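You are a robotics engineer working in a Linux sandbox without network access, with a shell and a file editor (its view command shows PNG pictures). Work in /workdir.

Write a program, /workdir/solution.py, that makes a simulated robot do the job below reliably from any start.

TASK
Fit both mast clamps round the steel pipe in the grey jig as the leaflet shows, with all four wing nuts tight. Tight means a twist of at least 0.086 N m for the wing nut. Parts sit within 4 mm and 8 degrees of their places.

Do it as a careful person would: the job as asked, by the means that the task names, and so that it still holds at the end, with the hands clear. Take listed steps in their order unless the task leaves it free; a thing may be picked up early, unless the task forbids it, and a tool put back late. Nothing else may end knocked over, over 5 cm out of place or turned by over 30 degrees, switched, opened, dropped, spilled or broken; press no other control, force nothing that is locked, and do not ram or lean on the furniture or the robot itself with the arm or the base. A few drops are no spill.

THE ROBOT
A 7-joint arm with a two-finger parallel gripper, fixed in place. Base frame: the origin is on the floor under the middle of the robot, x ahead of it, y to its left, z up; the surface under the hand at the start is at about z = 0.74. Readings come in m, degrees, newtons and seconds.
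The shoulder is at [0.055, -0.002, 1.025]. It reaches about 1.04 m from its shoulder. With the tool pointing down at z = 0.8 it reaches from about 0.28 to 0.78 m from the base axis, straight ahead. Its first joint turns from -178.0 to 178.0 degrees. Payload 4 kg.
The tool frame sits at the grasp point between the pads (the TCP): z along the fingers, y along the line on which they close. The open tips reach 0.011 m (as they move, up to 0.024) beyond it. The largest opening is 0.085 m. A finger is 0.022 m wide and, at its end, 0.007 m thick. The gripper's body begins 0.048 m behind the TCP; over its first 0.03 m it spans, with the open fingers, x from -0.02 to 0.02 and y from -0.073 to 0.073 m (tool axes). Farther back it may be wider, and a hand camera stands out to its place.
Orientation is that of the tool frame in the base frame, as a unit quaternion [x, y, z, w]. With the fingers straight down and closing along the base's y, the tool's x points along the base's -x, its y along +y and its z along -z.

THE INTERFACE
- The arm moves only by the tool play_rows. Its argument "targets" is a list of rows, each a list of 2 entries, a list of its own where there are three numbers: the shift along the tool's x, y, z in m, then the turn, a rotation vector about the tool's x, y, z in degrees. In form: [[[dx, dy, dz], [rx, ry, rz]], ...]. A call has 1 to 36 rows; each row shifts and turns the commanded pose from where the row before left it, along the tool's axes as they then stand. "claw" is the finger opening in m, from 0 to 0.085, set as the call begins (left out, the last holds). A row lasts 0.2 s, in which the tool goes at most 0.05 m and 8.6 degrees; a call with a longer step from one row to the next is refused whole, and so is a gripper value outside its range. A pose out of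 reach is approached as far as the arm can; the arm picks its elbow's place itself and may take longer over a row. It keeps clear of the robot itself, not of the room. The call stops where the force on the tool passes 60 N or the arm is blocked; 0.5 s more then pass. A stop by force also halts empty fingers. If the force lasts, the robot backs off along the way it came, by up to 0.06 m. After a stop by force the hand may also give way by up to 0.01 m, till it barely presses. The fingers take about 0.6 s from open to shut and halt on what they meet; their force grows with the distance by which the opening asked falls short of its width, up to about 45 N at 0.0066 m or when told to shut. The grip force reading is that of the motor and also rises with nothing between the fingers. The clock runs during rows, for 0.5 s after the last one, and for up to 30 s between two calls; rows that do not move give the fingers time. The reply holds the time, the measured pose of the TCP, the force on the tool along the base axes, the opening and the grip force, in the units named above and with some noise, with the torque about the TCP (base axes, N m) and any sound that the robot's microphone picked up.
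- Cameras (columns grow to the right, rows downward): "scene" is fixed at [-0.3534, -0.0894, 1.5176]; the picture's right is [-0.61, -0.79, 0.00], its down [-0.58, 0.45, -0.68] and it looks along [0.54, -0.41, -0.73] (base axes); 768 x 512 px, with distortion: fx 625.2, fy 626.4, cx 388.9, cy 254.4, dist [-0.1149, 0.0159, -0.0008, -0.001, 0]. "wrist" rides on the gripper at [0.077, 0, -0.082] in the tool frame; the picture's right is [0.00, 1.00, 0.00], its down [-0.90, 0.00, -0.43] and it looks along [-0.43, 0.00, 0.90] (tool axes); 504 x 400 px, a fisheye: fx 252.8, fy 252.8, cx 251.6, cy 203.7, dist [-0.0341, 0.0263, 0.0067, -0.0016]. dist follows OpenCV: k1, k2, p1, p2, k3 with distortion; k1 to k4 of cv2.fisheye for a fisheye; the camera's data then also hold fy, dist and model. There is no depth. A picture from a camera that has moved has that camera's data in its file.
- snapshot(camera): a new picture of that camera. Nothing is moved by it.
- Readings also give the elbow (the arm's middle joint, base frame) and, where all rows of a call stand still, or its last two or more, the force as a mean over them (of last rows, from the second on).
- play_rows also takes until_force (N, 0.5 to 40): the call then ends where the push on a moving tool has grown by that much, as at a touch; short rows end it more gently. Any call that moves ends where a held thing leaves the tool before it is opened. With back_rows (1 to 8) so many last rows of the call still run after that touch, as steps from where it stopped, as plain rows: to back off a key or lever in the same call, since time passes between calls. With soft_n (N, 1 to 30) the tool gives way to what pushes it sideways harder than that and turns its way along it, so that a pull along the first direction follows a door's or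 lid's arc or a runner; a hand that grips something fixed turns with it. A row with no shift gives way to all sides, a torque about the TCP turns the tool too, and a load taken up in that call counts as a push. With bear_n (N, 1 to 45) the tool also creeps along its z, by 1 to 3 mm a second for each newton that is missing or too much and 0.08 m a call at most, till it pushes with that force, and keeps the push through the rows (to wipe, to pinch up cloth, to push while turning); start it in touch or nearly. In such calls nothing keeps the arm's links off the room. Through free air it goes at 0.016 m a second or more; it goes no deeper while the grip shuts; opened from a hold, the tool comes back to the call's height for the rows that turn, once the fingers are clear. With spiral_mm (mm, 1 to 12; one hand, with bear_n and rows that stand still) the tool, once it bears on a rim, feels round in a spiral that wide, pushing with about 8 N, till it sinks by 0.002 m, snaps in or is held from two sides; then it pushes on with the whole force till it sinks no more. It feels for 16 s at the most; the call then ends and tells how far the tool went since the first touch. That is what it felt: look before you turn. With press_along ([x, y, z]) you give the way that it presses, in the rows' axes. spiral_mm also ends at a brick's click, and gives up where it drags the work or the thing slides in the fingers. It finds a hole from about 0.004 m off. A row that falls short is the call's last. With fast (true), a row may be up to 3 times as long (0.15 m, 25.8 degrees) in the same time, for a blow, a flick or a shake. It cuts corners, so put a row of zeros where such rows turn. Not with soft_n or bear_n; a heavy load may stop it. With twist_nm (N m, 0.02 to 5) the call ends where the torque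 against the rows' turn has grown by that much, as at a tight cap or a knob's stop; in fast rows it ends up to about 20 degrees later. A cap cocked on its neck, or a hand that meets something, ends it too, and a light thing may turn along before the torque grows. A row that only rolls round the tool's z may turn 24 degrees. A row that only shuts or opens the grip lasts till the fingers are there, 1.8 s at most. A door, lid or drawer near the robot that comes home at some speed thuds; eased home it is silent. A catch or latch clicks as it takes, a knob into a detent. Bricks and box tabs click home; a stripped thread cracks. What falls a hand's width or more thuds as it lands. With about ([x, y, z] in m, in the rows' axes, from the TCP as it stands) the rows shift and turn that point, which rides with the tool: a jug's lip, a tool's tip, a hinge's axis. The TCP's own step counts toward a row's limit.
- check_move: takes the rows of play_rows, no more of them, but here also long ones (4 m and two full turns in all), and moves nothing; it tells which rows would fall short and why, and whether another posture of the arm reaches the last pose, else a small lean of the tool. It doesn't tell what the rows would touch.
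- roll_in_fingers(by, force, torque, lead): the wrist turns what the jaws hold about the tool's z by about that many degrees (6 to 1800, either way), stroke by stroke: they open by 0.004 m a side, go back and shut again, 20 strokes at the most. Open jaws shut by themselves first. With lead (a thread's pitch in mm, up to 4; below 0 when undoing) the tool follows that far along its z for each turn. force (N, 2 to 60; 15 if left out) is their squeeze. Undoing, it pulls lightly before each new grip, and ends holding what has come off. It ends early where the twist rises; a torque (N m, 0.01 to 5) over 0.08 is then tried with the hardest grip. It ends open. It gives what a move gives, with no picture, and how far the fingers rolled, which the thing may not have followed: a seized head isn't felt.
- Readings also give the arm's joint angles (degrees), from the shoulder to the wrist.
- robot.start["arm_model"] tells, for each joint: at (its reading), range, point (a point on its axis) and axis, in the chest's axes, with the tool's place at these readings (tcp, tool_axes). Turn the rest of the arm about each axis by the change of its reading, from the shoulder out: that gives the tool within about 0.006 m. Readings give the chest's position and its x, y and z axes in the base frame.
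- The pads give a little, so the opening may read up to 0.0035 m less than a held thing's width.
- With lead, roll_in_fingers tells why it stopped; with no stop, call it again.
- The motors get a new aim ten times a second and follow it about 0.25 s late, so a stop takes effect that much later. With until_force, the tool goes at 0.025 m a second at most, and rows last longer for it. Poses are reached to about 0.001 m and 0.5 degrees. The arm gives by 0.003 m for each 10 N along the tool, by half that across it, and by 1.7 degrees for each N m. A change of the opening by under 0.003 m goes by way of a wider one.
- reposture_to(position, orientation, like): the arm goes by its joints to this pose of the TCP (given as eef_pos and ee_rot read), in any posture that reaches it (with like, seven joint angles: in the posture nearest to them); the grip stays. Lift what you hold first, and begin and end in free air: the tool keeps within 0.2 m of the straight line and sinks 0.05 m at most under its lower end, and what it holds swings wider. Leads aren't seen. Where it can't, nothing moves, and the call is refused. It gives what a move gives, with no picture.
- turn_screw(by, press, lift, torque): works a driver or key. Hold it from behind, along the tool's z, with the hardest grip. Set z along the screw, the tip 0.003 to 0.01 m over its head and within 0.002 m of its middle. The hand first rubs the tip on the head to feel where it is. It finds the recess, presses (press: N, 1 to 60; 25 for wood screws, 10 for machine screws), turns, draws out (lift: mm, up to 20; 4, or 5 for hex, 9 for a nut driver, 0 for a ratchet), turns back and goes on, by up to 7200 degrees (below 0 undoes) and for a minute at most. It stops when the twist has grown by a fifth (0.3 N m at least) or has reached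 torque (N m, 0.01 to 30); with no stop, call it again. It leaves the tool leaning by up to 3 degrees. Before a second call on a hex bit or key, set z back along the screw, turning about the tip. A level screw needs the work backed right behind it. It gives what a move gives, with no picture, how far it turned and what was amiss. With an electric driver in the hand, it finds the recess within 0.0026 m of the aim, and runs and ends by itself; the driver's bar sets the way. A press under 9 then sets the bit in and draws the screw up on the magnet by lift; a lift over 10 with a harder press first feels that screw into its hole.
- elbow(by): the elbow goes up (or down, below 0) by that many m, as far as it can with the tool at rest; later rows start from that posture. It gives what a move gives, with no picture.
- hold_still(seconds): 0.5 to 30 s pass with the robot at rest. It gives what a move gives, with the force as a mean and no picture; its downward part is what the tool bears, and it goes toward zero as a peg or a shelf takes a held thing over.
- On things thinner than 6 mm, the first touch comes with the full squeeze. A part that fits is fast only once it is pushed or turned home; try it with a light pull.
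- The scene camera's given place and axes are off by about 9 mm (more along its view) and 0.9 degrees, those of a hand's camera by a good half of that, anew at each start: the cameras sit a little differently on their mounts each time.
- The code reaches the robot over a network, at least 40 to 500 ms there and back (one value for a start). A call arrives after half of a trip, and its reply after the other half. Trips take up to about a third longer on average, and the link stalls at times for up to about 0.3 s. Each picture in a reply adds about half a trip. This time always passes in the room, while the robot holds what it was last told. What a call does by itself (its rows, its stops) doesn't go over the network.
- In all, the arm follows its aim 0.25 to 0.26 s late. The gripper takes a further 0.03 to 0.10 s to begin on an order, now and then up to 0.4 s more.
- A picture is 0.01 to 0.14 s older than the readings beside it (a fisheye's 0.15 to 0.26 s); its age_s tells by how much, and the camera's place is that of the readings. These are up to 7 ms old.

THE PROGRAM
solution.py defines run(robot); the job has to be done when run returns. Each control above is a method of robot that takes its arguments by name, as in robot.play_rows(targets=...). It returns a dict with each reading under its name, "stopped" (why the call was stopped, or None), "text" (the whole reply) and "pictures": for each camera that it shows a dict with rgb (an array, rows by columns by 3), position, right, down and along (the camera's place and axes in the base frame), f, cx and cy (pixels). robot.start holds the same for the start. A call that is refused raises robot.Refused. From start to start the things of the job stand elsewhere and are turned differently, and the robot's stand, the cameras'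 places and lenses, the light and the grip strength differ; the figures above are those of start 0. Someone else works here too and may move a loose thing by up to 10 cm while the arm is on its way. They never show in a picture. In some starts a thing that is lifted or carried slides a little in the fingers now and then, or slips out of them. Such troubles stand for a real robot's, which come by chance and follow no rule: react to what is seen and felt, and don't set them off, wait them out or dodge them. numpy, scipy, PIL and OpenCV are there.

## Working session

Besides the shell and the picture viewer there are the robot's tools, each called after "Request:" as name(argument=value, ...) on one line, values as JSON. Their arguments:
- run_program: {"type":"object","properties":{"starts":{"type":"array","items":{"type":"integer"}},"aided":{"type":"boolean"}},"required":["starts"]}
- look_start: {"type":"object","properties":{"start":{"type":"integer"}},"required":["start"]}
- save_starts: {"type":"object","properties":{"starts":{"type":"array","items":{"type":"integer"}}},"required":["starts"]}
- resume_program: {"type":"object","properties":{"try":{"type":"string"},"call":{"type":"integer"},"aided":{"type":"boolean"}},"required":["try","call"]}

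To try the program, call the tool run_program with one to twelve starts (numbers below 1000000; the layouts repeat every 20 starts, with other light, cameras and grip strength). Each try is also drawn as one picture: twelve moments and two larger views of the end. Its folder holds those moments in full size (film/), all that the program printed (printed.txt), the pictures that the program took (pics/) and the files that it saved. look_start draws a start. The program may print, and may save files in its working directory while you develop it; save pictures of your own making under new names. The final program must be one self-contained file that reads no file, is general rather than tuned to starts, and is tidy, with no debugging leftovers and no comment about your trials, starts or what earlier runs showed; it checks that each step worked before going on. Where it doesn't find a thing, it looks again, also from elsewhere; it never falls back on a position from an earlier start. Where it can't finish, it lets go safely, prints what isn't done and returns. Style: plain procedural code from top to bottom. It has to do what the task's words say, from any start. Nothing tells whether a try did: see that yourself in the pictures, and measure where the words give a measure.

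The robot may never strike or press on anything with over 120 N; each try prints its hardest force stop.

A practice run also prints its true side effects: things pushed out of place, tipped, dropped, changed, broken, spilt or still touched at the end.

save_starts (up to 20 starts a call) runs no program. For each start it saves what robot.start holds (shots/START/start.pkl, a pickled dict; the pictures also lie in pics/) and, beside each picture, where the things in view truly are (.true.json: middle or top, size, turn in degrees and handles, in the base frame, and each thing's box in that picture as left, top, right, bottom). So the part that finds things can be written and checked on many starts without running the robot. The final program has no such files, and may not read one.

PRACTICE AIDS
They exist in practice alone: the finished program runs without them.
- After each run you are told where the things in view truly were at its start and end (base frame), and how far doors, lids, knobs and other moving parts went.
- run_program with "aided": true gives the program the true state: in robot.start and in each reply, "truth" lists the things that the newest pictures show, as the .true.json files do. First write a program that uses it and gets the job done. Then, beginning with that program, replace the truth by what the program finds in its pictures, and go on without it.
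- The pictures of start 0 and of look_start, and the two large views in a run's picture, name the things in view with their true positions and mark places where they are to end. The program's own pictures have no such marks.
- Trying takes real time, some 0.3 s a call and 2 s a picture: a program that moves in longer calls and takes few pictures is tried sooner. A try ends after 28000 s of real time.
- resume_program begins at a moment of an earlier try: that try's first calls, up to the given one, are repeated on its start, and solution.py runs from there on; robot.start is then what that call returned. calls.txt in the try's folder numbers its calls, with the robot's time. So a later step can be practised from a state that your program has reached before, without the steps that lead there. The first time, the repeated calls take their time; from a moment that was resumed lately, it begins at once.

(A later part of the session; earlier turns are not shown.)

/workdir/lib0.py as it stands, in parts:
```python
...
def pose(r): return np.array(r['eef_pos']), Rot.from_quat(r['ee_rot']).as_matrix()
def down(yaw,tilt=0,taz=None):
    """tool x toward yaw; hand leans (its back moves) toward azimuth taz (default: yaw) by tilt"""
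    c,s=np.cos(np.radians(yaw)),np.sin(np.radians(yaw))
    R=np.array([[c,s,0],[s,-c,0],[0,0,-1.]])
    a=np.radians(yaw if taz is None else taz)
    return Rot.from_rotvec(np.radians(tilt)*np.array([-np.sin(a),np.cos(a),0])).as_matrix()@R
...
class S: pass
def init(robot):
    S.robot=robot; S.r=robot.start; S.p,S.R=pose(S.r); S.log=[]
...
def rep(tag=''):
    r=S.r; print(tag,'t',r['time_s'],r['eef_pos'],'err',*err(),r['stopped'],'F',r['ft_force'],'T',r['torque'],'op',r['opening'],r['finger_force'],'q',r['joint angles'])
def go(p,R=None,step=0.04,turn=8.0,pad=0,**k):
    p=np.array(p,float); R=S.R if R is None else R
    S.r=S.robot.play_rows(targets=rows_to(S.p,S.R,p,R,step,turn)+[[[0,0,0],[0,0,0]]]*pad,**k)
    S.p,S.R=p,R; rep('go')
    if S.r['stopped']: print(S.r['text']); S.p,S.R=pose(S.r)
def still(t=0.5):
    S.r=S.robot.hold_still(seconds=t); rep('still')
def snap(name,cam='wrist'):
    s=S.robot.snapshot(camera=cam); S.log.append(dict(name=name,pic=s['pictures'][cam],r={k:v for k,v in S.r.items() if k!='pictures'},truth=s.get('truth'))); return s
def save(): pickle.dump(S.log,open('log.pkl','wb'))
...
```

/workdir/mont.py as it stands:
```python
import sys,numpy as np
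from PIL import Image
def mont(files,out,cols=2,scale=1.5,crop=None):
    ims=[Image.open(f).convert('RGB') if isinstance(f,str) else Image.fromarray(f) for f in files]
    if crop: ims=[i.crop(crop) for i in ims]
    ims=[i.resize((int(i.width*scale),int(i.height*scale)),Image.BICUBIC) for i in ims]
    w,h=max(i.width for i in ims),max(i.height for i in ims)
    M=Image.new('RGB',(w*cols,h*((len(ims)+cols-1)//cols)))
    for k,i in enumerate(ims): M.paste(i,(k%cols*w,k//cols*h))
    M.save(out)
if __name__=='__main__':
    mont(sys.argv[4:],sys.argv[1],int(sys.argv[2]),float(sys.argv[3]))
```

View /workdir/pics/a.png

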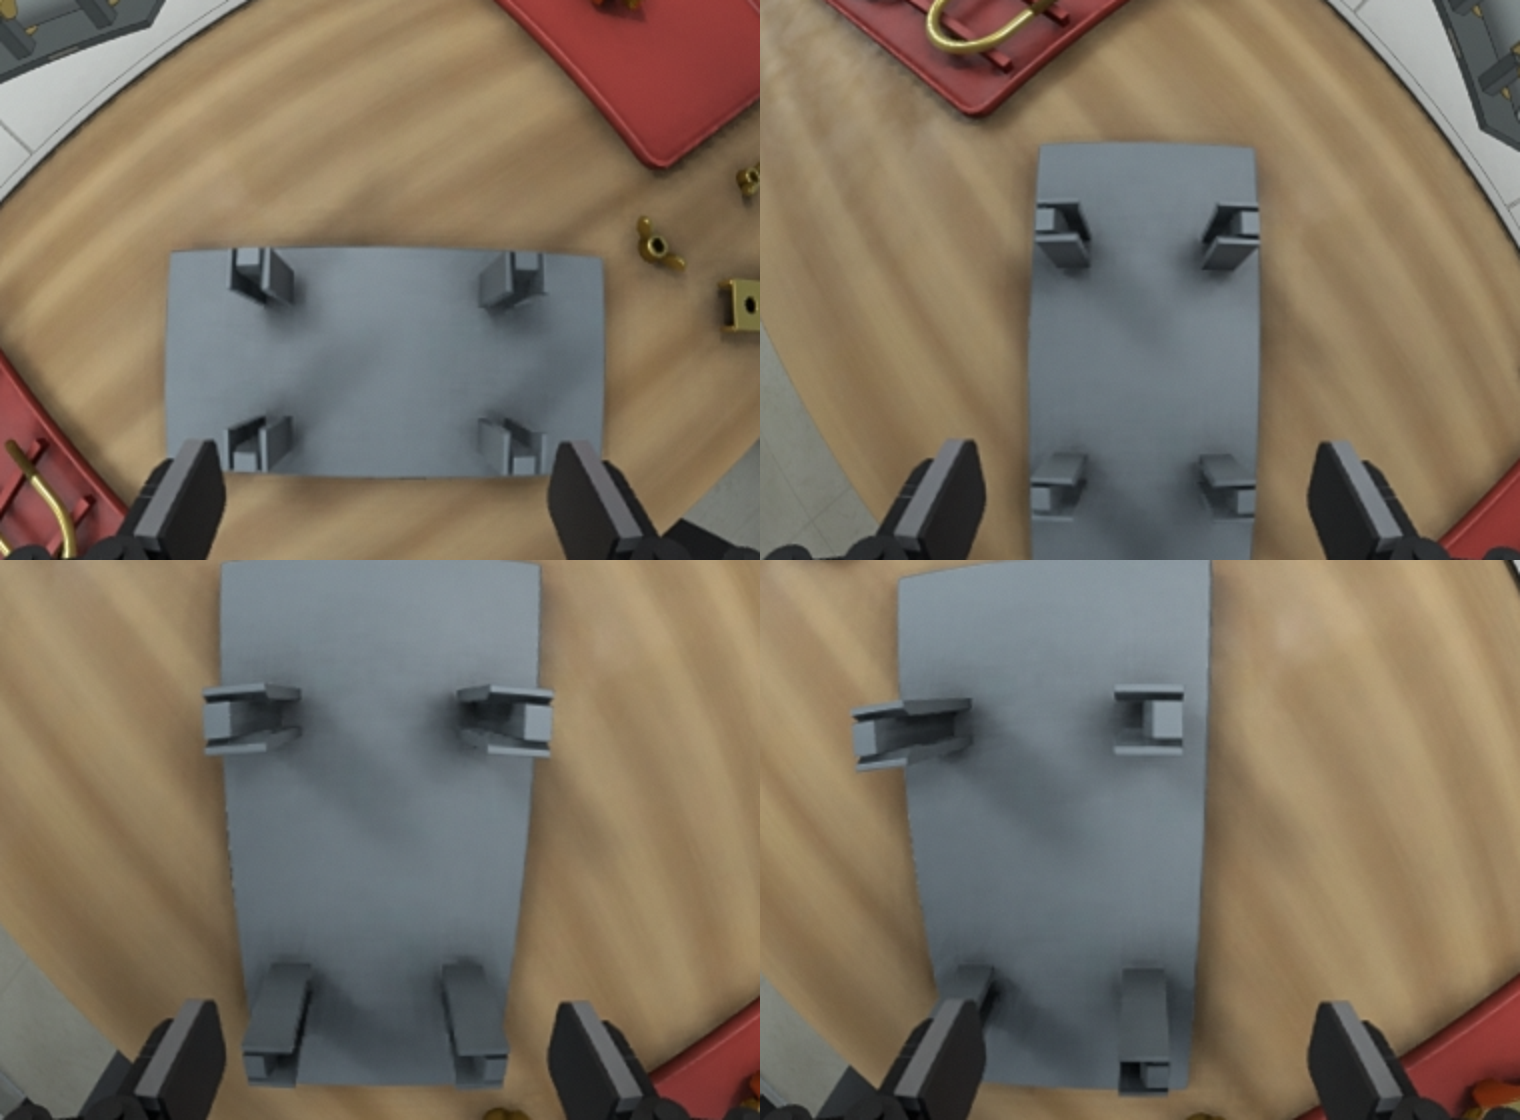

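View /workdir/pics/b.png

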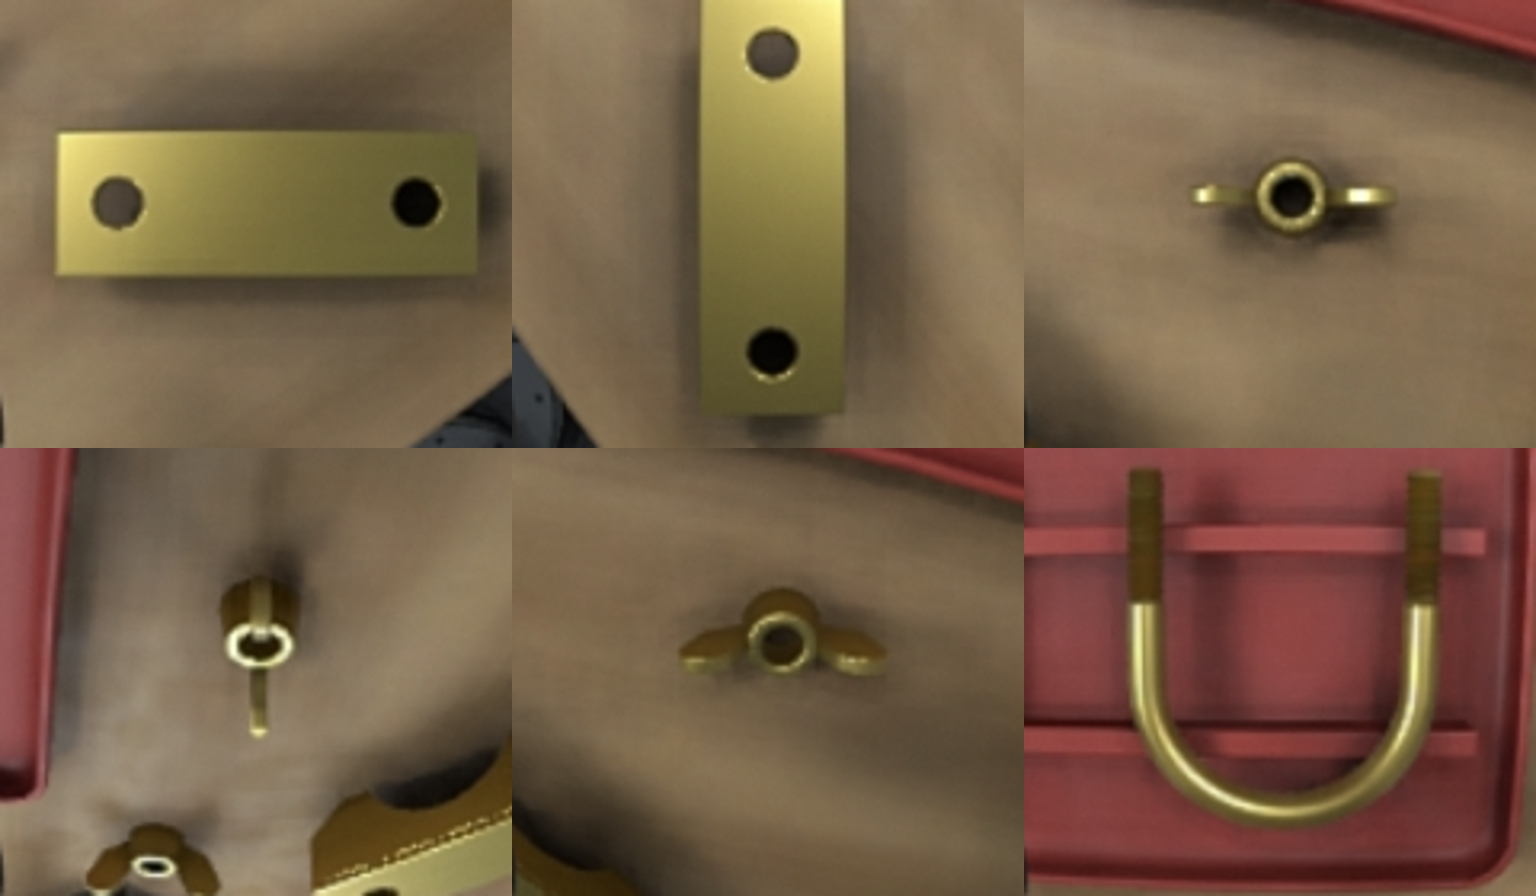

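```bash
cd /workdir; cat > vis0.py <<'E'
import numpy as np,cv2,pickle
from scipy.spatial.transform import Rotation as Rot
from scipy.optimize import least_squares
from scipy import ndimage as ndi
def cam(pic,cal):
    R=np.column_stack([pic['right'],pic['down'],pic['along']]); U,_,V=np.linalg.svd(R); R=U@V
    return np.array(pic['position'])+R@cal[:3], R@Rot.from_rotvec(cal[3:6]).as_matrix()
def proj(pic,cal,X):
    p,R=cam(pic,cal); c=(np.asarray(X)-p)@R
    r=np.hypot(c[...,0],c[...,1])+1e-12; th=np.arctan2(r,c[...,2]); k=pic['dist']; t2=th*th
    d=th*(1+t2*(k[0]+t2*(k[1]+t2*(k[2]+t2*k[3]))))
    return np.stack([pic['cx']+pic['f']*d*c[...,0]/r,pic['cy']+pic['fy']*d*c[...,1]/r],-1)
def ray(pic,cal,uv):
    p,R=cam(pic,cal); uv=np.asarray(uv,float); x=(uv[...,0]-pic['cx'])/pic['f']; y=(uv[...,1]-pic['cy'])/pic['fy']
    d=np.hypot(x,y)+1e-12; th=d.copy(); k=pic['dist']
    for _ in range(10):
        t2=th*th; th=d/(1+t2*(k[0]+t2*(k[1]+t2*(k[2]+t2*k[3]))))
    return p,np.stack([np.sin(th)*x/d,np.sin(th)*y/d,np.cos(th)],-1)@R.T
def samp(img,uv):
    return cv2.remap(img,uv[...,0].astype(np.float32),uv[...,1].astype(np.float32),cv2.INTER_CUBIC,borderMode=cv2.BORDER_REPLICATE)
def ortho(pic,cal,o,ex,ey,w,h,res):
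    u=(np.arange(int(w/res))+.5)*res-w/2; v=h/2-(np.arange(int(h/res))+.5)*res
    X=np.array(o)+u[None,:,None]*np.array(ex)+v[:,None,None]*np.array(ey)
    return samp(pic['rgb'],proj(pic,cal,X))
def rz(a): return Rot.from_rotvec([0,0,a]).as_matrix()
E
cat > cal0.py <<'E'
from vis0 import *
L=pickle.load(open('runs/003_start0/log.pkl','rb'))
V=[l['pic'] for l in L[:12]]
def outline(x):
    a,b=x[4]/2,x[5]/2
    t=np.linspace(-.95,.95,30); P=[];N=[]
    for s in(1,-1):
        P+=[np.c_[t*a,s*b+0*t,0*t],np.c_[s*a+0*t,t*b,0*t][::2]]; N+=[np.tile([0,s,0.],(30,1)),np.tile([s,0,0.],(15,1))]
    R=rz(x[3]); return np.vstack(P)@R.T+x[:3],np.vstack(N)@R.T
x=np.r_[0.159,-0.514,0.749,np.radians(143),0.22,0.11,np.zeros(6)]
for rng in (14,8,4,3,2,2):
    obs=[]
    for v in V:
        P,N=outline(x); cal=x[6:]; uv=proj(v,cal,P); T=np.cross(N,[0,0,1.]); t=proj(v,cal,P+T*1e-4)-uv; t/=np.linalg.norm(t,axis=1)[:,None]
        n=np.c_[-t[:,1],t[:,0]]; n*=np.sign(np.sum(n*(proj(v,cal,P+N*1e-4)-uv),1))[:,None]
        s=np.arange(-rng-2,rng+2.01,.25); f=v['rgb'].astype(np.float32); F=f[...,0]-f[...,2]
        pr=samp(F,uv[:,None]+s[None,:,None]*n[:,None]); g=ndi.gaussian_filter1d(pr,3,axis=1,order=1)[:,8:-8]; k=g.argmax(1)
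        ok=(g.max(1)>2)&(np.sum((cam(v,cal)[0]-P)*N,1)<0)&(uv[:,1]>5)&(uv[:,1]<330)&(k>0)&(k<g.shape[1]-1)&(samp(f[...,2],(uv-4*n)[None])[0]>85)
        obs.append((v,ok,(uv+s[8:-8][k][:,None]*n)[ok],n[ok]))
    def res(x):
        P,_=outline(x); return np.concatenate([np.sum((proj(v,x[6:],P[ok])-q)*n,1) for v,ok,q,n in obs])
    o=least_squares(res,x,loss='cauchy',f_scale=max(.3,rng/8),x_scale=1e-3); x=o.x; r=res(x)
    print(rng,len(r),np.median(abs(r)).round(3),np.round(x[:3],4),np.degrees(x[3]).round(2),x[4:6].round(4),(x[6:9]*1e3).round(2),np.degrees(x[9:]).round(2))
print([np.round(np.median(abs(np.sum((proj(v,x[6:],outline(x)[0][ok])-q)*n,1))),2) for v,ok,q,n in obs])
print(np.sqrt(np.diag(np.linalg.inv(o.jac.T@o.jac)))*.3*1e3)
np.save('cal0.npy',x)
E
python3 cal0.py
```

```text
14 748 0.129 [ 0.1596 -0.5126  0.7511] 142.51 [0.2199 0.11  ] [-1.64  4.16 -6.6 ] [ 0.09  0.29 -0.24]
8 767 0.071 [ 0.1596 -0.5126  0.7511] 142.51 [0.22 0.11] [-1.62  4.23 -6.69] [ 0.11  0.28 -0.22]
4 756 0.029 [ 0.1596 -0.5126  0.7511] 142.5 [0.22 0.11] [-1.57  4.13 -6.74] [ 0.09  0.27 -0.21]
3 755 0.012 [ 0.1596 -0.5126  0.7511] 142.5 [0.22 0.11] [-1.57  4.06 -6.73] [ 0.07  0.27 -0.21]
2 751 0.007 [ 0.1596 -0.5126  0.7511] 142.5 [0.2201 0.11  ] [-1.57  4.1  -6.76] [ 0.08  0.27 -0.22]
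2 750 0.013 [ 0.1596 -0.5126  0.7511] 142.5 [0.22 0.11] [-1.56  4.03 -6.73] [ 0.06  0.27 -0.21]
[np.float64(0.01), np.float64(0.24), np.float64(0.0), np.float64(0.01), np.float64(0.23), np.float64(0.01), np.float64(0.02), np.float64(0.0), np.float64(0.02), np.float64(0.21), np.float64(0.25), np.float64(0.05)]
[0.027169   0.0294089  0.11533439 1.09125284 0.24032875 0.12390133
 0.143137   0.19602004 0.22517556 0.72060175 0.58721908 1.02104775]
```

```bash
cd /workdir; cat > geo.py <<'E'
from vis0 import *
from mont import mont
L=pickle.load(open('runs/003_start0/log.pkl','rb')); x=np.load('cal0.npy'); cal=x[6:]
def grid(im,w,h,res,u0,v0,step=0.005):
    im=np.clip(im.astype(float)*1.4,0,255).astype(np.uint8).copy()
    for u in np.arange(np.ceil((u0-w/2)/step),np.floor((u0+w/2)/step)+1)*step:
        c=int(round((u-u0+w/2)/res-.5)); cv2.line(im,(c,0),(c,10),(255,255,0)); cv2.putText(im,f'{u*1e3:.0f}',(c-8,22),0,.35,(255,255,0))
        for v in np.arange(np.ceil((v0-h/2)/step),np.floor((v0+h/2)/step)+1)*step:
            r=int(round((v0+h/2-v)/res-.5)); cv2.circle(im,(c,r),1,(0,255,255),-1); cv2.putText(im,f'{v*1e3:.0f}',(0,r+4),0,.35,(255,255,0))
    return im
R=rz(x[3]); J=np.r_[x[:2],0.7411]; ex,ey,ez=R.T
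def O(i,o,e1,e2,u0,v0,w=.05,h=.05,res=.0001): return grid(ortho(L[i]['pic'],cal,o+u0*e1+v0*e2,e1,e2,w,h,res),w,h,res,u0,v0)
if __name__=='__main__':
    for i in (10,11): print((cam(L[i]['pic'],cal)[0]-J)@R)
    for i in range(10): print(i,((cam(L[i]['pic'],cal)[0]-J)@R).round(3))
    mont([O(11,J+.066*ez,ex,ey,-.055,.035),O(10,J+.066*ez,ex,ey,-.055,.035),O(10,J+.066*ez,ex,ey,-.055,-.035),O(2,J+.066*ez,ex,ey,-.055,.035),O(6,J-.063*ex,ey,ez,.035,.04,.07,.07,.00014),O(9,J-.043*ey,ex,ez,-.055,.04,.07,.07,.00014)],'pics/a.png',3,1)
E
python3 geo.py
```

```text
[-0.05426906  0.00176561  0.18401216]
[-0.05540842  0.03265373  0.18261194]
0 [0.066 0.053 0.226]
1 [-0.003  0.085  0.228]
2 [-0.002 -0.002  0.245]
3 [-0.064  0.056  0.227]
4 [-0.086 -0.003  0.228]
5 [ 0.002 -0.002  0.245]
6 [-0.137 -0.002  0.179]
7 [-0.058 -0.064  0.227]
8 [ 0.002 -0.085  0.227]
9 [ 0.004 -0.137  0.179]
```

View /workdir/pics/a.png

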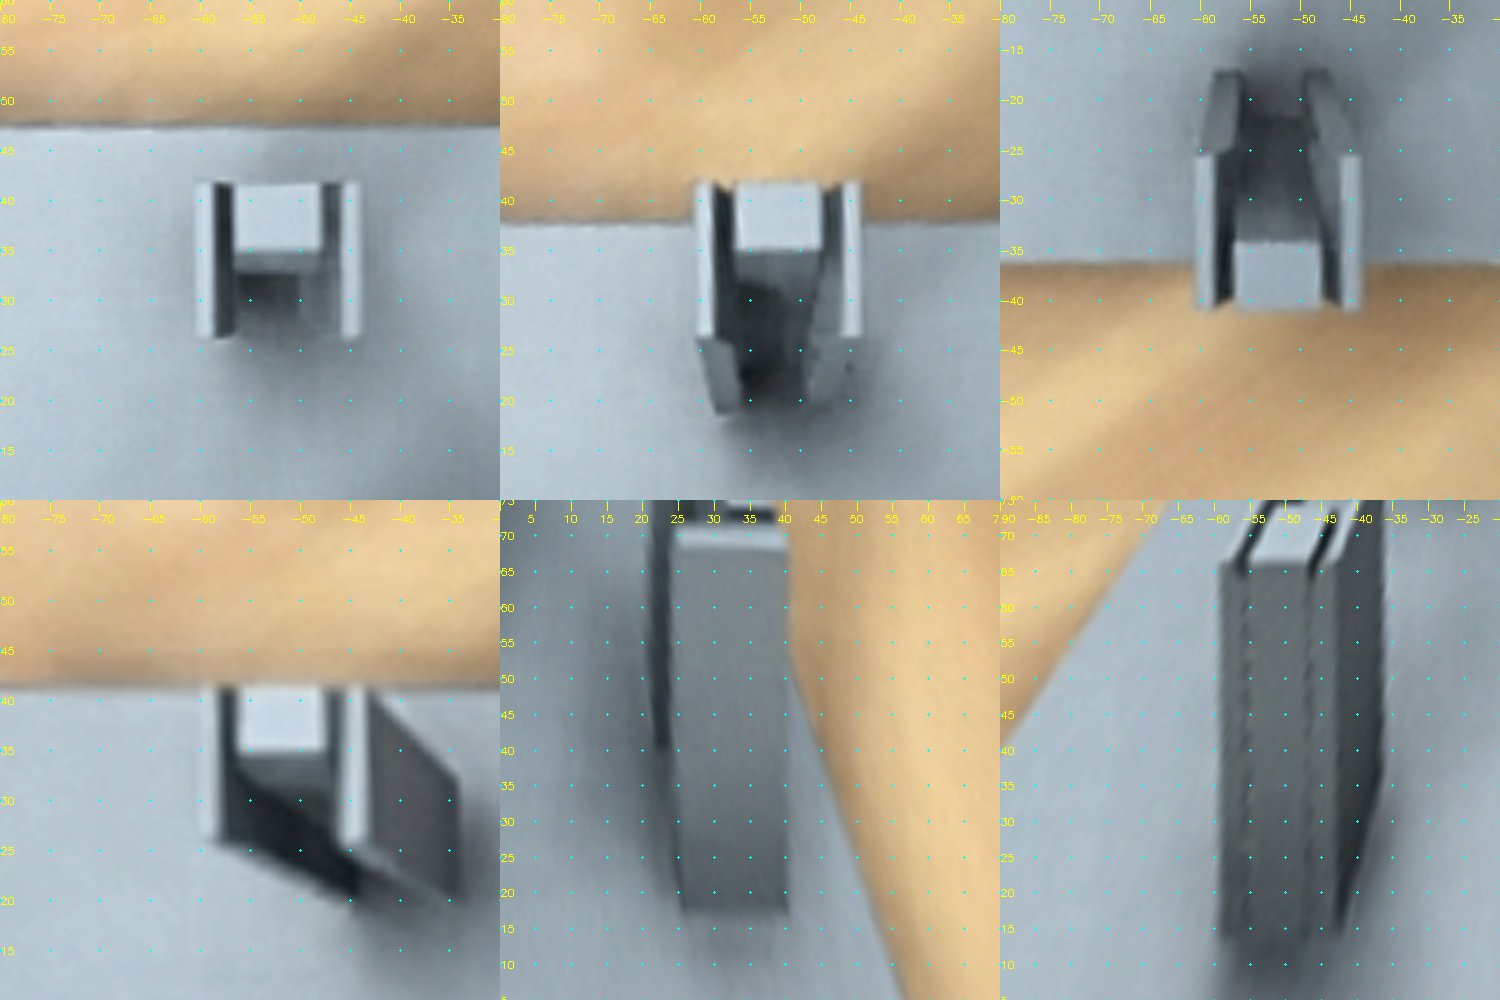

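```bash
cd /workdir; cat > geo2.py <<'E'
from geo import *
d=np.array([0.0006,0.0014,0.0011])
def fr(a): return rz(np.radians(a)).T
u=fr(100); U=np.array([0.38,-0.563,0.758])+d
s=fr(54); A=np.array([-0.045,-0.403,0.764])+d
n=fr(13); N=np.array([-0.094,-0.47,0.740])+d
ims=[O(12,U,u[1],u[0],0,0,.125,.125,.00025),O(17,A,s[1],s[0],0,0,.1,.1,.0002),O(16,A+.014*s[0],s[1],ez,0,-.01,.1,.1,.0002),O(22,N+.012*ez,n[0],n[1],0,0),O(21,N,n[0],ez,0,.01),O(25,N,n[1],ez,0,.01)]
mont(ims,'pics/a.png',3,1)
from PIL import Image
I=[np.array(Image.open(f'shots/{i}/pics/000_wrist.png').convert('RGB')) for i in (0,1,2)]+[L[i]['pic']['rgb'] for i in (27,28,29)]
mont([np.clip((i/255.)**.6*255,0,255).astype(np.uint8) for i in I],'pics/b.png',3,1.5,(80,200,424,400))
E
python3 geo2.py
```

```text
(no output)
```

View /workdir/pics/a.png

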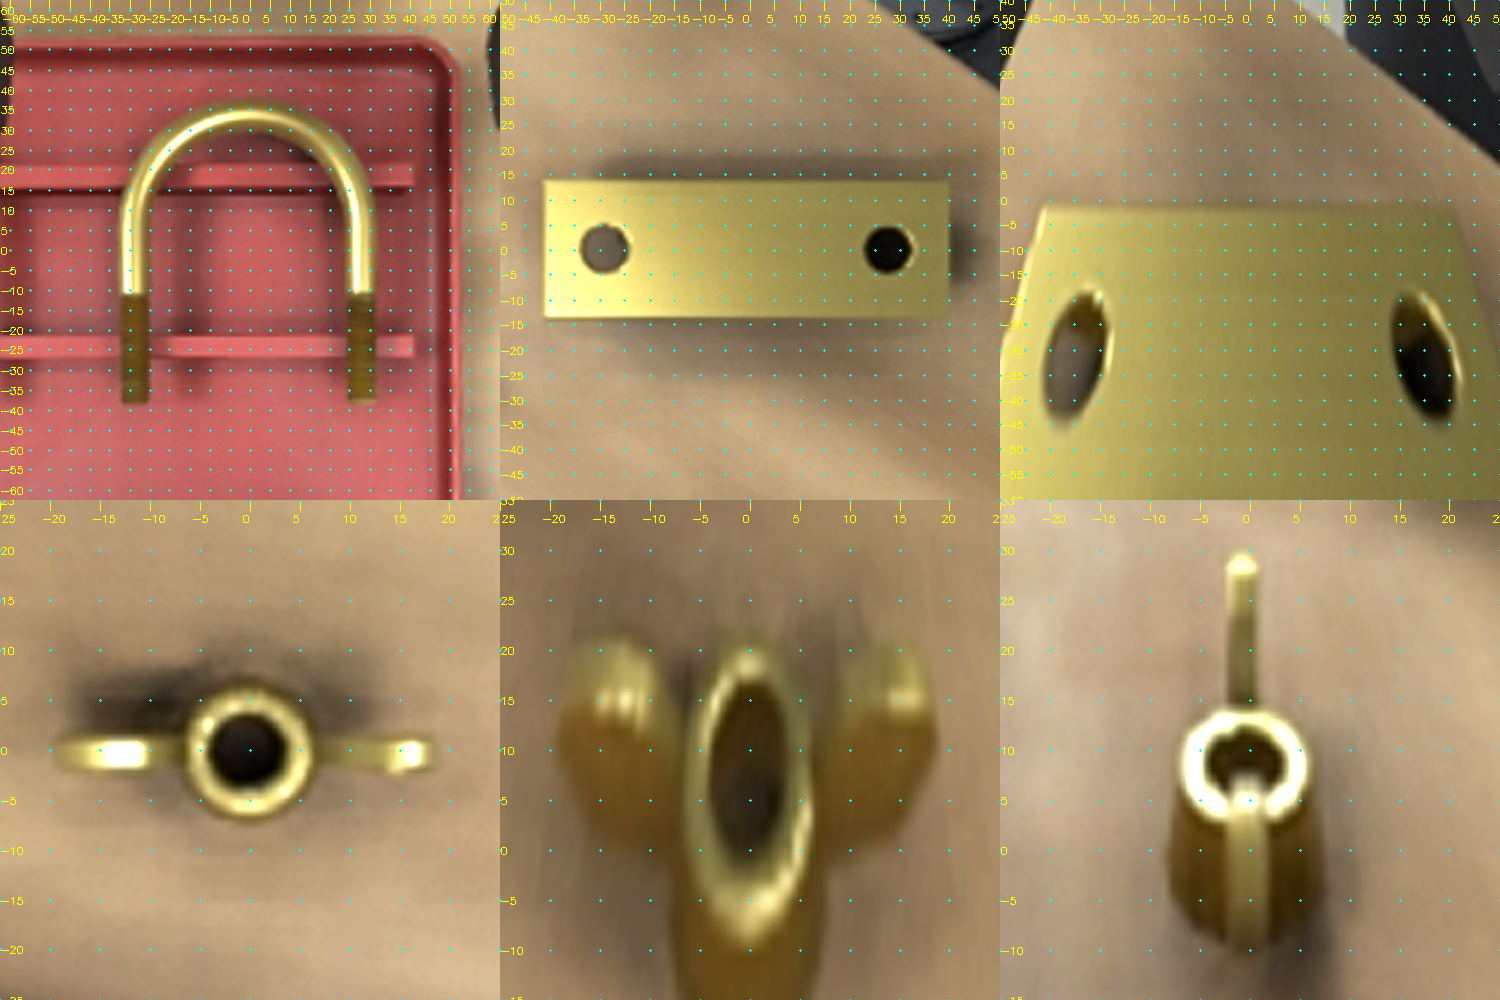

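View /workdir/pics/b.png

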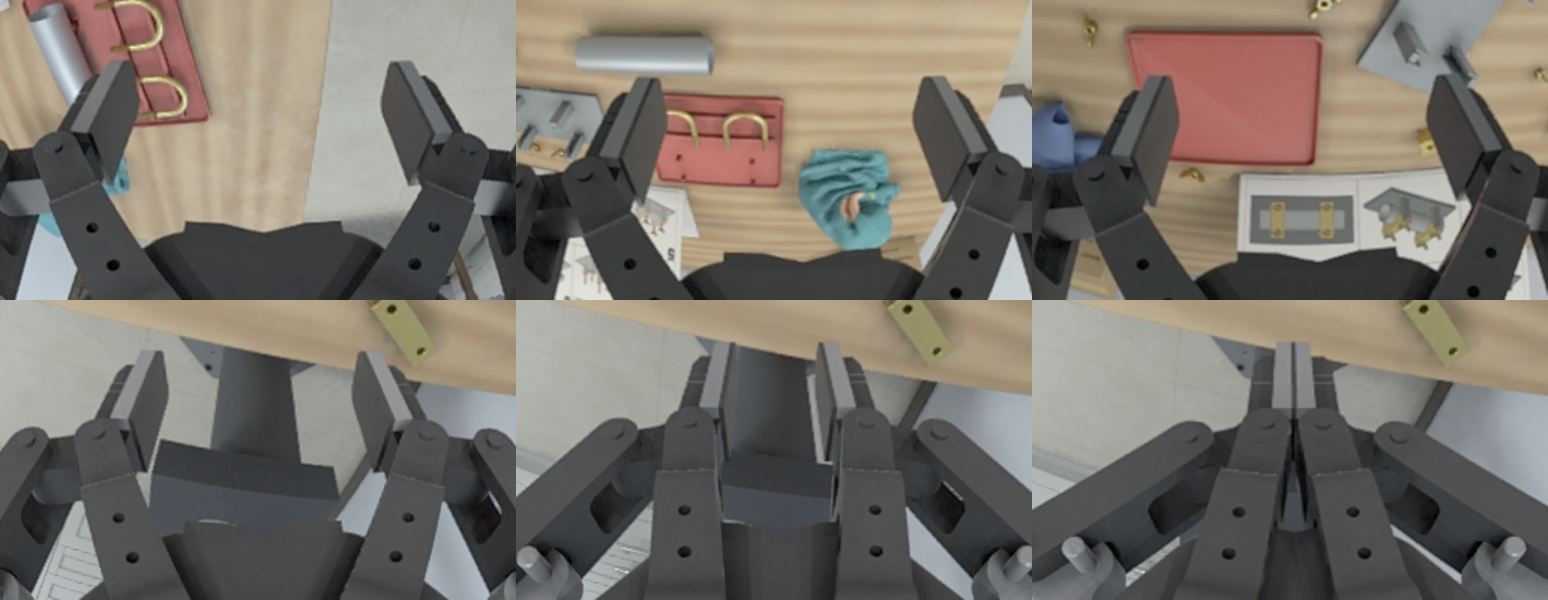

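```bash
cd /workdir
cat >> lib0.py <<'E'
OUT=open('out.txt','w')
def print(*a):
    OUT.write(' '.join(map(str,a))+'\n'); OUT.flush()
def tip(w): return 0.011+np.sqrt(.05715**2-(w/2-.0052)**2)-.0433
def dirv(a): return np.array([np.cos(np.radians(a)),np.sin(np.radians(a)),0])
EZ=np.array([0,0,1.])
def claw(w,n=3):
    S.r=S.robot.play_rows(targets=[[[0,0,0],[0,0,0]]]*n,claw=w); rep('claw')
def exact(p,R=None,n=2):
    p=np.array(p,float); go(p,R,pad=1)
    for i in range(n):
        e=p-pose(S.r)[0]
        if np.linalg.norm(e)<0.0004: break
        go(S.p+e,pad=1)
def truth():
    s=snap('t','scene')
    for t in s.get('truth') or []: print('   ',t['name'],t['centre'],t['yaw'],t['tilt'],t['foot_top_z'])
E
cat lib0.py > solution.py; cat >> solution.py <<'E'
def run(robot):
    init(robot)
    d=np.array([0.0006,0.0014,0.0011])
    J=np.array([0.1596,-0.5126,0.7411]); ax=dirv(142.5)
    for U,side in (([0.38,-0.563,0.758],-1),([0.483,-0.545,0.758],1)):
        U=np.array(U)+d; B=dirv(100)
        z=U[2]-0.006+tip(0.066)
        G=np.r_[U[:2],z]
        go([0.35,-0.5,0.9],down(230)); go(G+0.06*EZ,down(280),claw=0.08); exact(G); snap('a'); claw(0.05,4); snap('b')
        go(G+0.02*EZ); go(S.p,down(190)); go(S.p+0.002*B,down(100)); snap('c')
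        go(G+0.002*B+0.0005*EZ,pad=1); claw(0.078); go(S.p+0.08*EZ); truth()
        T=U+0.002*B+0.0385*B
        go(S.p,down(190)); go(S.p,down(280))
        R=down(280,50,100); held=np.array([-0.005,0,0.0076]); G=T-R@held
        go(G-0.04*R[:,2]+0.03*EZ,R); snap('d'); go(G-0.02*R[:,2]); exact(G); snap('e'); claw(0.05,4); snap('f')
        go(G+0.09*EZ); snap('g'); truth()
        go(S.p+0.06*EZ,down(280))
        R=down(142.5+180,40); T=J-side*0.052*ax*-1+0.087*EZ
        go(T-R@held+0.07*EZ,R); still(); snap('h'); snap('h','scene')
        exact(T-R@held+0.04*EZ); snap('i')
        go(T-R@held-0.003*EZ,until_force=6,step=0.005); still(); snap('j'); 
        claw(0.08); go(S.p-0.03*S.R[:,2]+0.05*EZ); snap('k'); truth()
        go(S.p+0.03*EZ,down(280)); 
    save()
E
```

```text
(no output)
```

Request:
run_program(starts=[0], aided=true)

```text
start 0: the program crashed; ended at 23 s after 16 calls; force stops 0; side effects: none; picture: runs/004_start0/film.png
truly, at the start (base frame, m): grey clamp jig middle [0.159, -0.514, 0.773], turned 143.0 degrees; short steel pipe middle [0.449, -0.653, 0.77], turned -170.0 degrees; u-bolt middle [0.483, -0.545, 0.758], turned 100.0 degrees; pipe saddle middle [-0.113, -0.641, 0.756], turned -34.0 degrees; u-bolt middle [0.38, -0.563, 0.758], turned 100.0 degrees; pipe saddle middle [-0.045, -0.403, 0.752], turned 54.0 degrees; wing nut middle [0.004, -0.477, 0.75], turned 99.0 degrees; wing nut middle [-0.094, -0.47, 0.75], turned 13.0 degrees; wing nut middle [0.008, -0.708, 0.75], turned -143.0 degrees; wing nut middle [-0.188, -0.626, 0.754], turned -93.0 degrees; red pipe tray middle [0.439, -0.599, 0.749], turned -170.0 degrees
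truly, at the end (base frame, m): grey clamp jig middle [0.159, -0.514, 0.773], turned 143.0 degrees; short steel pipe middle [0.449, -0.653, 0.77], turned -170.0 degrees; u-bolt middle [0.483, -0.545, 0.758], turned 100.0 degrees; pipe saddle middle [-0.113, -0.641, 0.756], turned -34.0 degrees; u-bolt middle [0.381, -0.559, 0.758], turned -80.0 degrees; pipe saddle middle [-0.045, -0.403, 0.752], turned 54.0 degrees; wing nut middle [0.004, -0.477, 0.75], turned 99.0 degrees; wing nut middle [-0.094, -0.47, 0.75], turned 13.0 degrees; wing nut middle [0.008, -0.708, 0.75], turned -143.0 degrees; wing nut middle [-0.188, -0.626, 0.754], turned -93.0 degrees; red pipe tray middle [0.439, -0.599, 0.749], turned -170.0 degrees; teal t-shirt middle [0.669, -0.727, 0.777]; mast clamps leaflet middle [0.155, -0.838, 0.873], turned 180.0 degrees
Traceback (most recent call last):
  File "solution.py", line 64, in run
    go(G+0.002*B+0.0005*EZ,pad=1); claw(0.078); go(S.p+0.08*EZ); truth()
                                                                 ~~~~~^^
  File "solution.py", line 53, in truth
    for t in s.get('truth') or []: print('   ',t['name'],t['centre'],t['yaw'],t['tilt'],t['foot_top_z'])
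                                                                     ~^^^^^^^
KeyError: 'yaw'
```

```bash
cd /workdir; d=$(ls -d runs/* | tail -1); echo $d; grep -v -e saddle -e nut -e 'tray' $d/out.txt | cut -c1-210 | head -75
```

```text
runs/004_start0
go t 2.0 [0.3516, -0.5009, 0.8994] err [ 1.6 -0.9 -0.6] [ 0.05 -0.1   0.41] None F [0.6, -0.8, -0.2] T [0.0, 0.01, 0.0] op 0.0851 0.1 q [-65.2, 44.1, -10.3, 69.0, 7.7, 67.6, -74.9]
go t 4.1 [0.3806, -0.5625, 0.8305] err [ 0.  -0.9 -0.2] [ 0.25 -0.06 -0.02] None F [0.0, 1.4, 0.5] T [0.0, 0.01, 0.02] op 0.0804 0.1 q [-67.6, 59.0, -18.8, 52.8, 16.9, 70.6, -28.2]
go t 5.3 [0.3806, -0.561, 0.7696] err [ 0.   0.6 -1.1] [ 0.25 -0.06 -0.18] None F [0.6, 0.6, -0.4] T [-0.01, 0.0, 0.0] op 0.0801 0.1 q [-68.0, 63.0, -19.1, 56.1, 18.9, 63.6, -29.8]
go t 6.4 [0.3807, -0.5611, 0.7714] err [ 0.1  1.1 -0.5] [ 0.25 -0.06 -0.18] None F [0.4, -0.5, -0.4] T [0.01, -0.04, 0.01] op 0.0801 0.0 q [-68.0, 62.9, -19.1, 55.9, 18.8, 63.8, -29.8]
go t 7.5 [0.3802, -0.5622, 0.7705] err [-0.3  0.5 -0.7] [ 0.25 -0.06 -0.18] None F [-0.5, -0.7, 0.2] T [-0.02, 0.0, -0.01] op 0.0801 0.1 q [-68.0, 63.1, -19.1, 55.8, 18.8, 63.8, -29.7]
claw t 9.5 [0.3802, -0.5624, 0.771] err [-0.3  0.3 -0.2] [ 0.09 -0.07  0.3 ] None F [-0.2, -0.8, 1.5] T [-0.02, -0.02, 0.01] op 0.0649 44.9 q [-68.0, 63.1, -19.2, 55.8, 18.9, 63.9, -29.2]
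go t 11.4 [0.3802, -0.5616, 0.7895] err [-0.4  0.  -1.2] [ 0.25 -0.06  0.3 ] None F [0.5, 0.3, -0.4] T [0.0, -0.01, -0.01] op 0.0649 44.7 q [-68.0, 61.6, -19.2, 55.3, 18.4, 65.7, -29.0]
go t 15.2 [0.3812, -0.5613, 0.7902] err [ 0.6  0.3 -0.5] [-0.12  0.1   0.33] None F [-0.3, -0.3, 0.0] T [-0.03, 0.03, -0.01] op 0.0649 44.7 q [-59.8, 59.7, 1.2, 56.2, -1.0, 64.0, -108.9]
go t 18.4 [0.3811, -0.5583, 0.7914] err [0.8 1.3 0.7] [ 0.1  -0.24 -0.02] None F [0.3, 1.1, -0.2] T [-0.02, 0.04, -0.01] op 0.0649 44.4 q [-41.0, 66.2, 51.6, 58.0, -48.3, 74.5, -175.3]
go t 19.8 [0.3811, -0.5594, 0.7716] err [0.8 0.2 0.4] [ 0.1  -0.24  0.14] None F [0.5, -0.2, -0.5] T [0.04, 0.05, -0.03] op 0.0649 44.9 q [-41.2, 67.7, 50.7, 58.4, -48.9, 72.6, -174.9]
claw t 21.3 [0.3809, -0.5595, 0.7716] err [0.6 0.1 0.4] [ 0.1  -0.24  0.14] None F [-0.5, -0.7, 0.7] T [0.01, -0.05, 0.01] op 0.0784 0.1 q [-41.2, 67.7, 50.7, 58.4, -48.8, 72.7, -174.9]
go t 22.3 [0.3813, -0.5593, 0.8524] err [1.  0.3 1.2] [ 0.01 -0.16  0.14] None F [0.5, 0.8, 0.0] T [-0.01, -0.01, 0.04] op 0.0784 0.0 q [-39.8, 63.9, 59.0, 54.6, -51.0, 83.0, -175.4]
    grey clamp jig [0.159, -0.514, 0.773] 143.0 0 [0.74, 0.806]
    short steel pipe [0.449, -0.653, 0.77] -170.0 8 [0.743, 0.797]
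    u-bolt [0.483, -0.545, 0.758] 100.0 90 [0.754, 0.762]
    u-bolt [0.381, -0.559, 0.758] -80.0 90 [0.754, 0.762]
```

```bash
cd /workdir; sed -i "s/t\['yaw'\],t\['tilt'\],t\['foot_top_z'\]/t.get('yaw'),t.get('tilt'),t.get('foot_top_z')/" lib0.py solution.py
```

```text
(no output)
```

Request:
run_program(starts=[0], aided=true)

```text
start 0: the program ran to its end; ended at 122 s after 93 calls; force stops 0; side effects: none; picture: runs/005_start0/film.png
truly, at the start (base frame, m): grey clamp jig middle [0.159, -0.514, 0.773], turned 143.0 degrees; short steel pipe middle [0.449, -0.653, 0.77], turned -170.0 degrees; u-bolt middle [0.483, -0.545, 0.758], turned 100.0 degrees; pipe saddle middle [-0.113, -0.641, 0.756], turned -34.0 degrees; u-bolt middle [0.38, -0.563, 0.758], turned 100.0 degrees; pipe saddle middle [-0.045, -0.403, 0.752], turned 54.0 degrees; wing nut middle [0.004, -0.477, 0.75], turned 99.0 degrees; wing nut middle [-0.094, -0.47, 0.75], turned 13.0 degrees; wing nut middle [0.008, -0.708, 0.75], turned -143.0 degrees; wing nut middle [-0.188, -0.626, 0.754], turned -93.0 degrees; red pipe tray middle [0.439, -0.599, 0.749], turned -170.0 degrees
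truly, at the end (base frame, m): grey clamp jig middle [0.158, -0.514, 0.773], turned 143.0 degrees; short steel pipe middle [0.394, -0.599, 0.77], turned -164.0 degrees; u-bolt middle [0.427, -0.48, 0.758], turned 106.0 degrees; pipe saddle middle [-0.113, -0.641, 0.756], turned -34.0 degrees; u-bolt middle [0.235, -0.525, 0.756], turned -69.0 degrees; pipe saddle middle [-0.045, -0.403, 0.752], turned 54.0 degrees; wing nut middle [0.004, -0.477, 0.75], turned 99.0 degrees; wing nut middle [-0.094, -0.47, 0.75], turned 13.0 degrees; wing nut middle [0.008, -0.708, 0.75], turned -143.0 degrees; wing nut middle [-0.188, -0.626, 0.754], turned -93.0 degrees; mast clamps leaflet middle [0.155, -0.838, 0.873], turned 180.0 degrees; red pipe tray middle [0.392, -0.54, 0.749], turned -164.0 degrees; red saddle tray middle [-0.13, -0.608, 0.746], turned 180.0 degrees
```

```bash
cd /workdir; d=$(ls -d runs/* | tail -1); echo $d; grep -E 'u-bolt|jig|claw|still|stop' $d/out.txt | cut -c1-210 | head -75; python3 - <<E
import pickle
from mont import *
L=pickle.load(open('$d/log.pkl','rb'))
print([(i,l['name']) for i,l in enumerate(L)])
mont([L[i]['pic']['rgb'] for i in (1,5,7,9,11,12)],'pics/a.png',3,1)
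mont([L[i]['pic']['rgb'] for i in (8,10,25,29)],'pics/b.png',2,1)
E
```

```text
runs/005_start0
claw t 9.5 [0.3807, -0.5625, 0.7706] err [ 0.  -0.1 -0.7] [-0.06 -0.25 -0.02] None F [0.1, -1.0, 0.7] T [0.02, -0.03, -0.01] op 0.0651 44.6 q [-68.1, 62.9, -19.1, 56.2, 18.7, 63.3, -29.4]
claw t 19.9 [0.3805, -0.5596, 0.7719] err [0.2 0.  0.7] [0.  0.  0.3] None F [0.7, -0.8, 0.0] T [0.01, 0.0, 0.02] op 0.0781 0.0 q [-41.0, 67.7, 51.1, 58.5, -48.9, 72.7, -174.7]
    grey clamp jig [0.159, -0.514, 0.773] 143.0 0 [0.74, 0.806]
    u-bolt [0.483, -0.545, 0.758] 100.0 90 [0.754, 0.762]
    u-bolt [0.38, -0.559, 0.758] -80.0 90 [0.754, 0.762]
claw t 35.0 [0.3732, -0.5188, 0.7678] err [ 0.2  0.6 -0.3] [ 0.11 -0.01 -0.05] None F [0.7, 0.2, 0.4] T [0.0, -0.03, 0.0] op 0.0649 45.1 q [-29.4, 55.6, 24.4, 116.9, -23.3, -31.1, -19.0]
    grey clamp jig [0.159, -0.514, 0.773] 143.0 0 [0.74, 0.806]
    u-bolt [0.483, -0.545, 0.758] 100.0 90 [0.754, 0.762]
    u-bolt [0.38, -0.558, 0.849] -126.0 90 [0.844, 0.853]
still t 42.4 [0.2576, -0.5403, 0.906] err [49.8  9.3  5.3] [-10.7   -6.39 -12.19] None F [-0.1, -0.2, -1.5] T [0.01, 0.02, 0.02] op 0.0649 44.8 q [-63.3, 69.9, 11.1, 18.4, 1.5, 117.9, 19.1]
still t 51.3 [0.2629, -0.5537, 0.8357] err [55.1 -4.1  8. ] [-10.6   -6.43 -12.23] None F [0.2, 0.7, -0.2] T [0.02, 0.0, 0.01] op 0.0649 45.4 q [-63.6, 76.8, 10.9, 15.4, 0.9, 114.0, 18.0]
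claw t 53.0 [0.2629, -0.5537, 0.8357] err [55.1 -4.1  8. ] [-10.6   -6.43 -12.23] None F [-0.1, 1.0, -0.1] T [0.02, -0.01, 0.03] op 0.0803 0.1 q [-63.6, 76.8, 10.9, 15.4, 0.9, 114.1, 18.0]
    grey clamp jig [0.159, -0.514, 0.773] 143.0 0 [0.74, 0.806]
    u-bolt [0.483, -0.545, 0.758] 100.0 90 [0.754, 0.762]
    u-bolt [0.236, -0.525, 0.756] -68.0 90 [0.752, 0.76]
claw t 67.2 [0.4881, -0.535, 0.7691] err [ 72.7 -56.1  -4.6] [-11.36  -7.45 -11.74] None F [5.9, 0.2, 8.4] T [0.01, -0.07, 0.02] op 0.0511 3.9 q [-42.7, 58.2, 15.9, 67.3, -15.5, 43.0, -31.9]
claw t 78.0 [0.5334, -0.6082, 0.777] err [ 50.1 -66.6   5.8] [-12.48  -4.12  14.19] None F [-0.1, 0.7, 1.1] T [0.01, -0.02, 0.01] op 0.0781 0.1 q [-34.9, 84.0, 88.5, 35.5, -86.7, 81.0, -175.2]
    grey clamp jig [0.159, -0.514, 0.773] 143.0 0 [0.74, 0.806]
    u-bolt [0.45, -0.532, 0.758] 93.0 90 [0.754, 0.762]
    u-bolt [0.236, -0.525, 0.756] -68.0 90 [0.752, 0.76]
claw t 95.3 [0.4659, -0.499, 0.7635] err [ 25.4 -82.3 -12.9] [-12.85  -4.    13.87] None F [1.6, 0.5, 12.1] T [-0.03, 0.17, 0.0] op 0.0509 2.7 q [9.3, 110.2, 86.7, 117.1, -158.2, 51.7, 56.4]
    grey clamp jig [0.158, -0.514, 0.773] 143.0 0 [0.74, 0.806]
    u-bolt [0.426, -0.48, 0.758] 106.0 90 [0.754, 0.762]
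    u-bolt [0.235, -0.525, 0.756] -69.0 90 [0.752, 0.76]
still t 103.4 [0.1624, -0.6183, 0.8762] err [  37.1 -132.   -24.5] [-12.36  -4.19  13.82] None F [0.1, 0.3, 0.1] T [-0.01, -0.01, 0.01] op 0.05 0.1 q [-52.2, 80.1, 94.1, 34.5, -56.1, 105.4, 68.0]
go t 114.6 [0.155, -0.5909, 0.8236] err [  29.7 -104.6   -4.1] [-11.87  -4.08  13.66] stopped in row 29: the force on the tool changed by as much as was asked; the commanded pose now lies on the row's line, as 
stopped in row 29: the force on the tool changed by as much as was asked; the commanded pose now lies on the row's line, as far along as the tool got
still t 115.8 [0.1552, -0.5908, 0.8237] err [0.2 0.1 0.1] [-0.19  0.16  0.06] None F [-2.0, -0.6, 1.6] T [0.07, 0.05, 0.06] op 0.05 0.0 q [-45.8, 84.1, 92.6, 49.5, -55.5, 97.7, 72.6]
claw t 117.8 [0.1565, -0.5905, 0.8228] err [ 1.5  0.4 -0.8] [-0.35 -0.03  0.09] None F [-0.1, 0.2, 0.2] T [0.02, -0.05, -0.01] op 0.08 0.0 q [-45.4, 84.0, 92.6, 50.2, -55.7, 97.2, 72.9]
    grey clamp jig [0.158, -0.514, 0.773] 143.0 0 [0.74, 0.806]
    u-bolt [0.427, -0.48, 0.758] 106.0 90 [0.754, 0.762]
    u-bolt [0.235, -0.525, 0.756] -69.0 90 [0.752, 0.76]
[(0, 'a'), (1, 'b'), (2, 'c'), (3, 't'), (4, 'd'), (5, 'e'), (6, 'f'), (7, 'g'), (8, 't'), (9, 'h'), (10, 'h'), (11, 'i'), (12, 'j'), (13, 'k'), (14, 't'), (15, 'a'), (16, 'b'), (17, 'c'), (18, 't'), (19, 'd'), (20, 'e'), (21, 'f'), (22, 'g'), (23, 't'), (24, 'h'), (25, 'h'), (26, 'i'), (27, 'j'), (28, 'k'), (29, 't')]
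```

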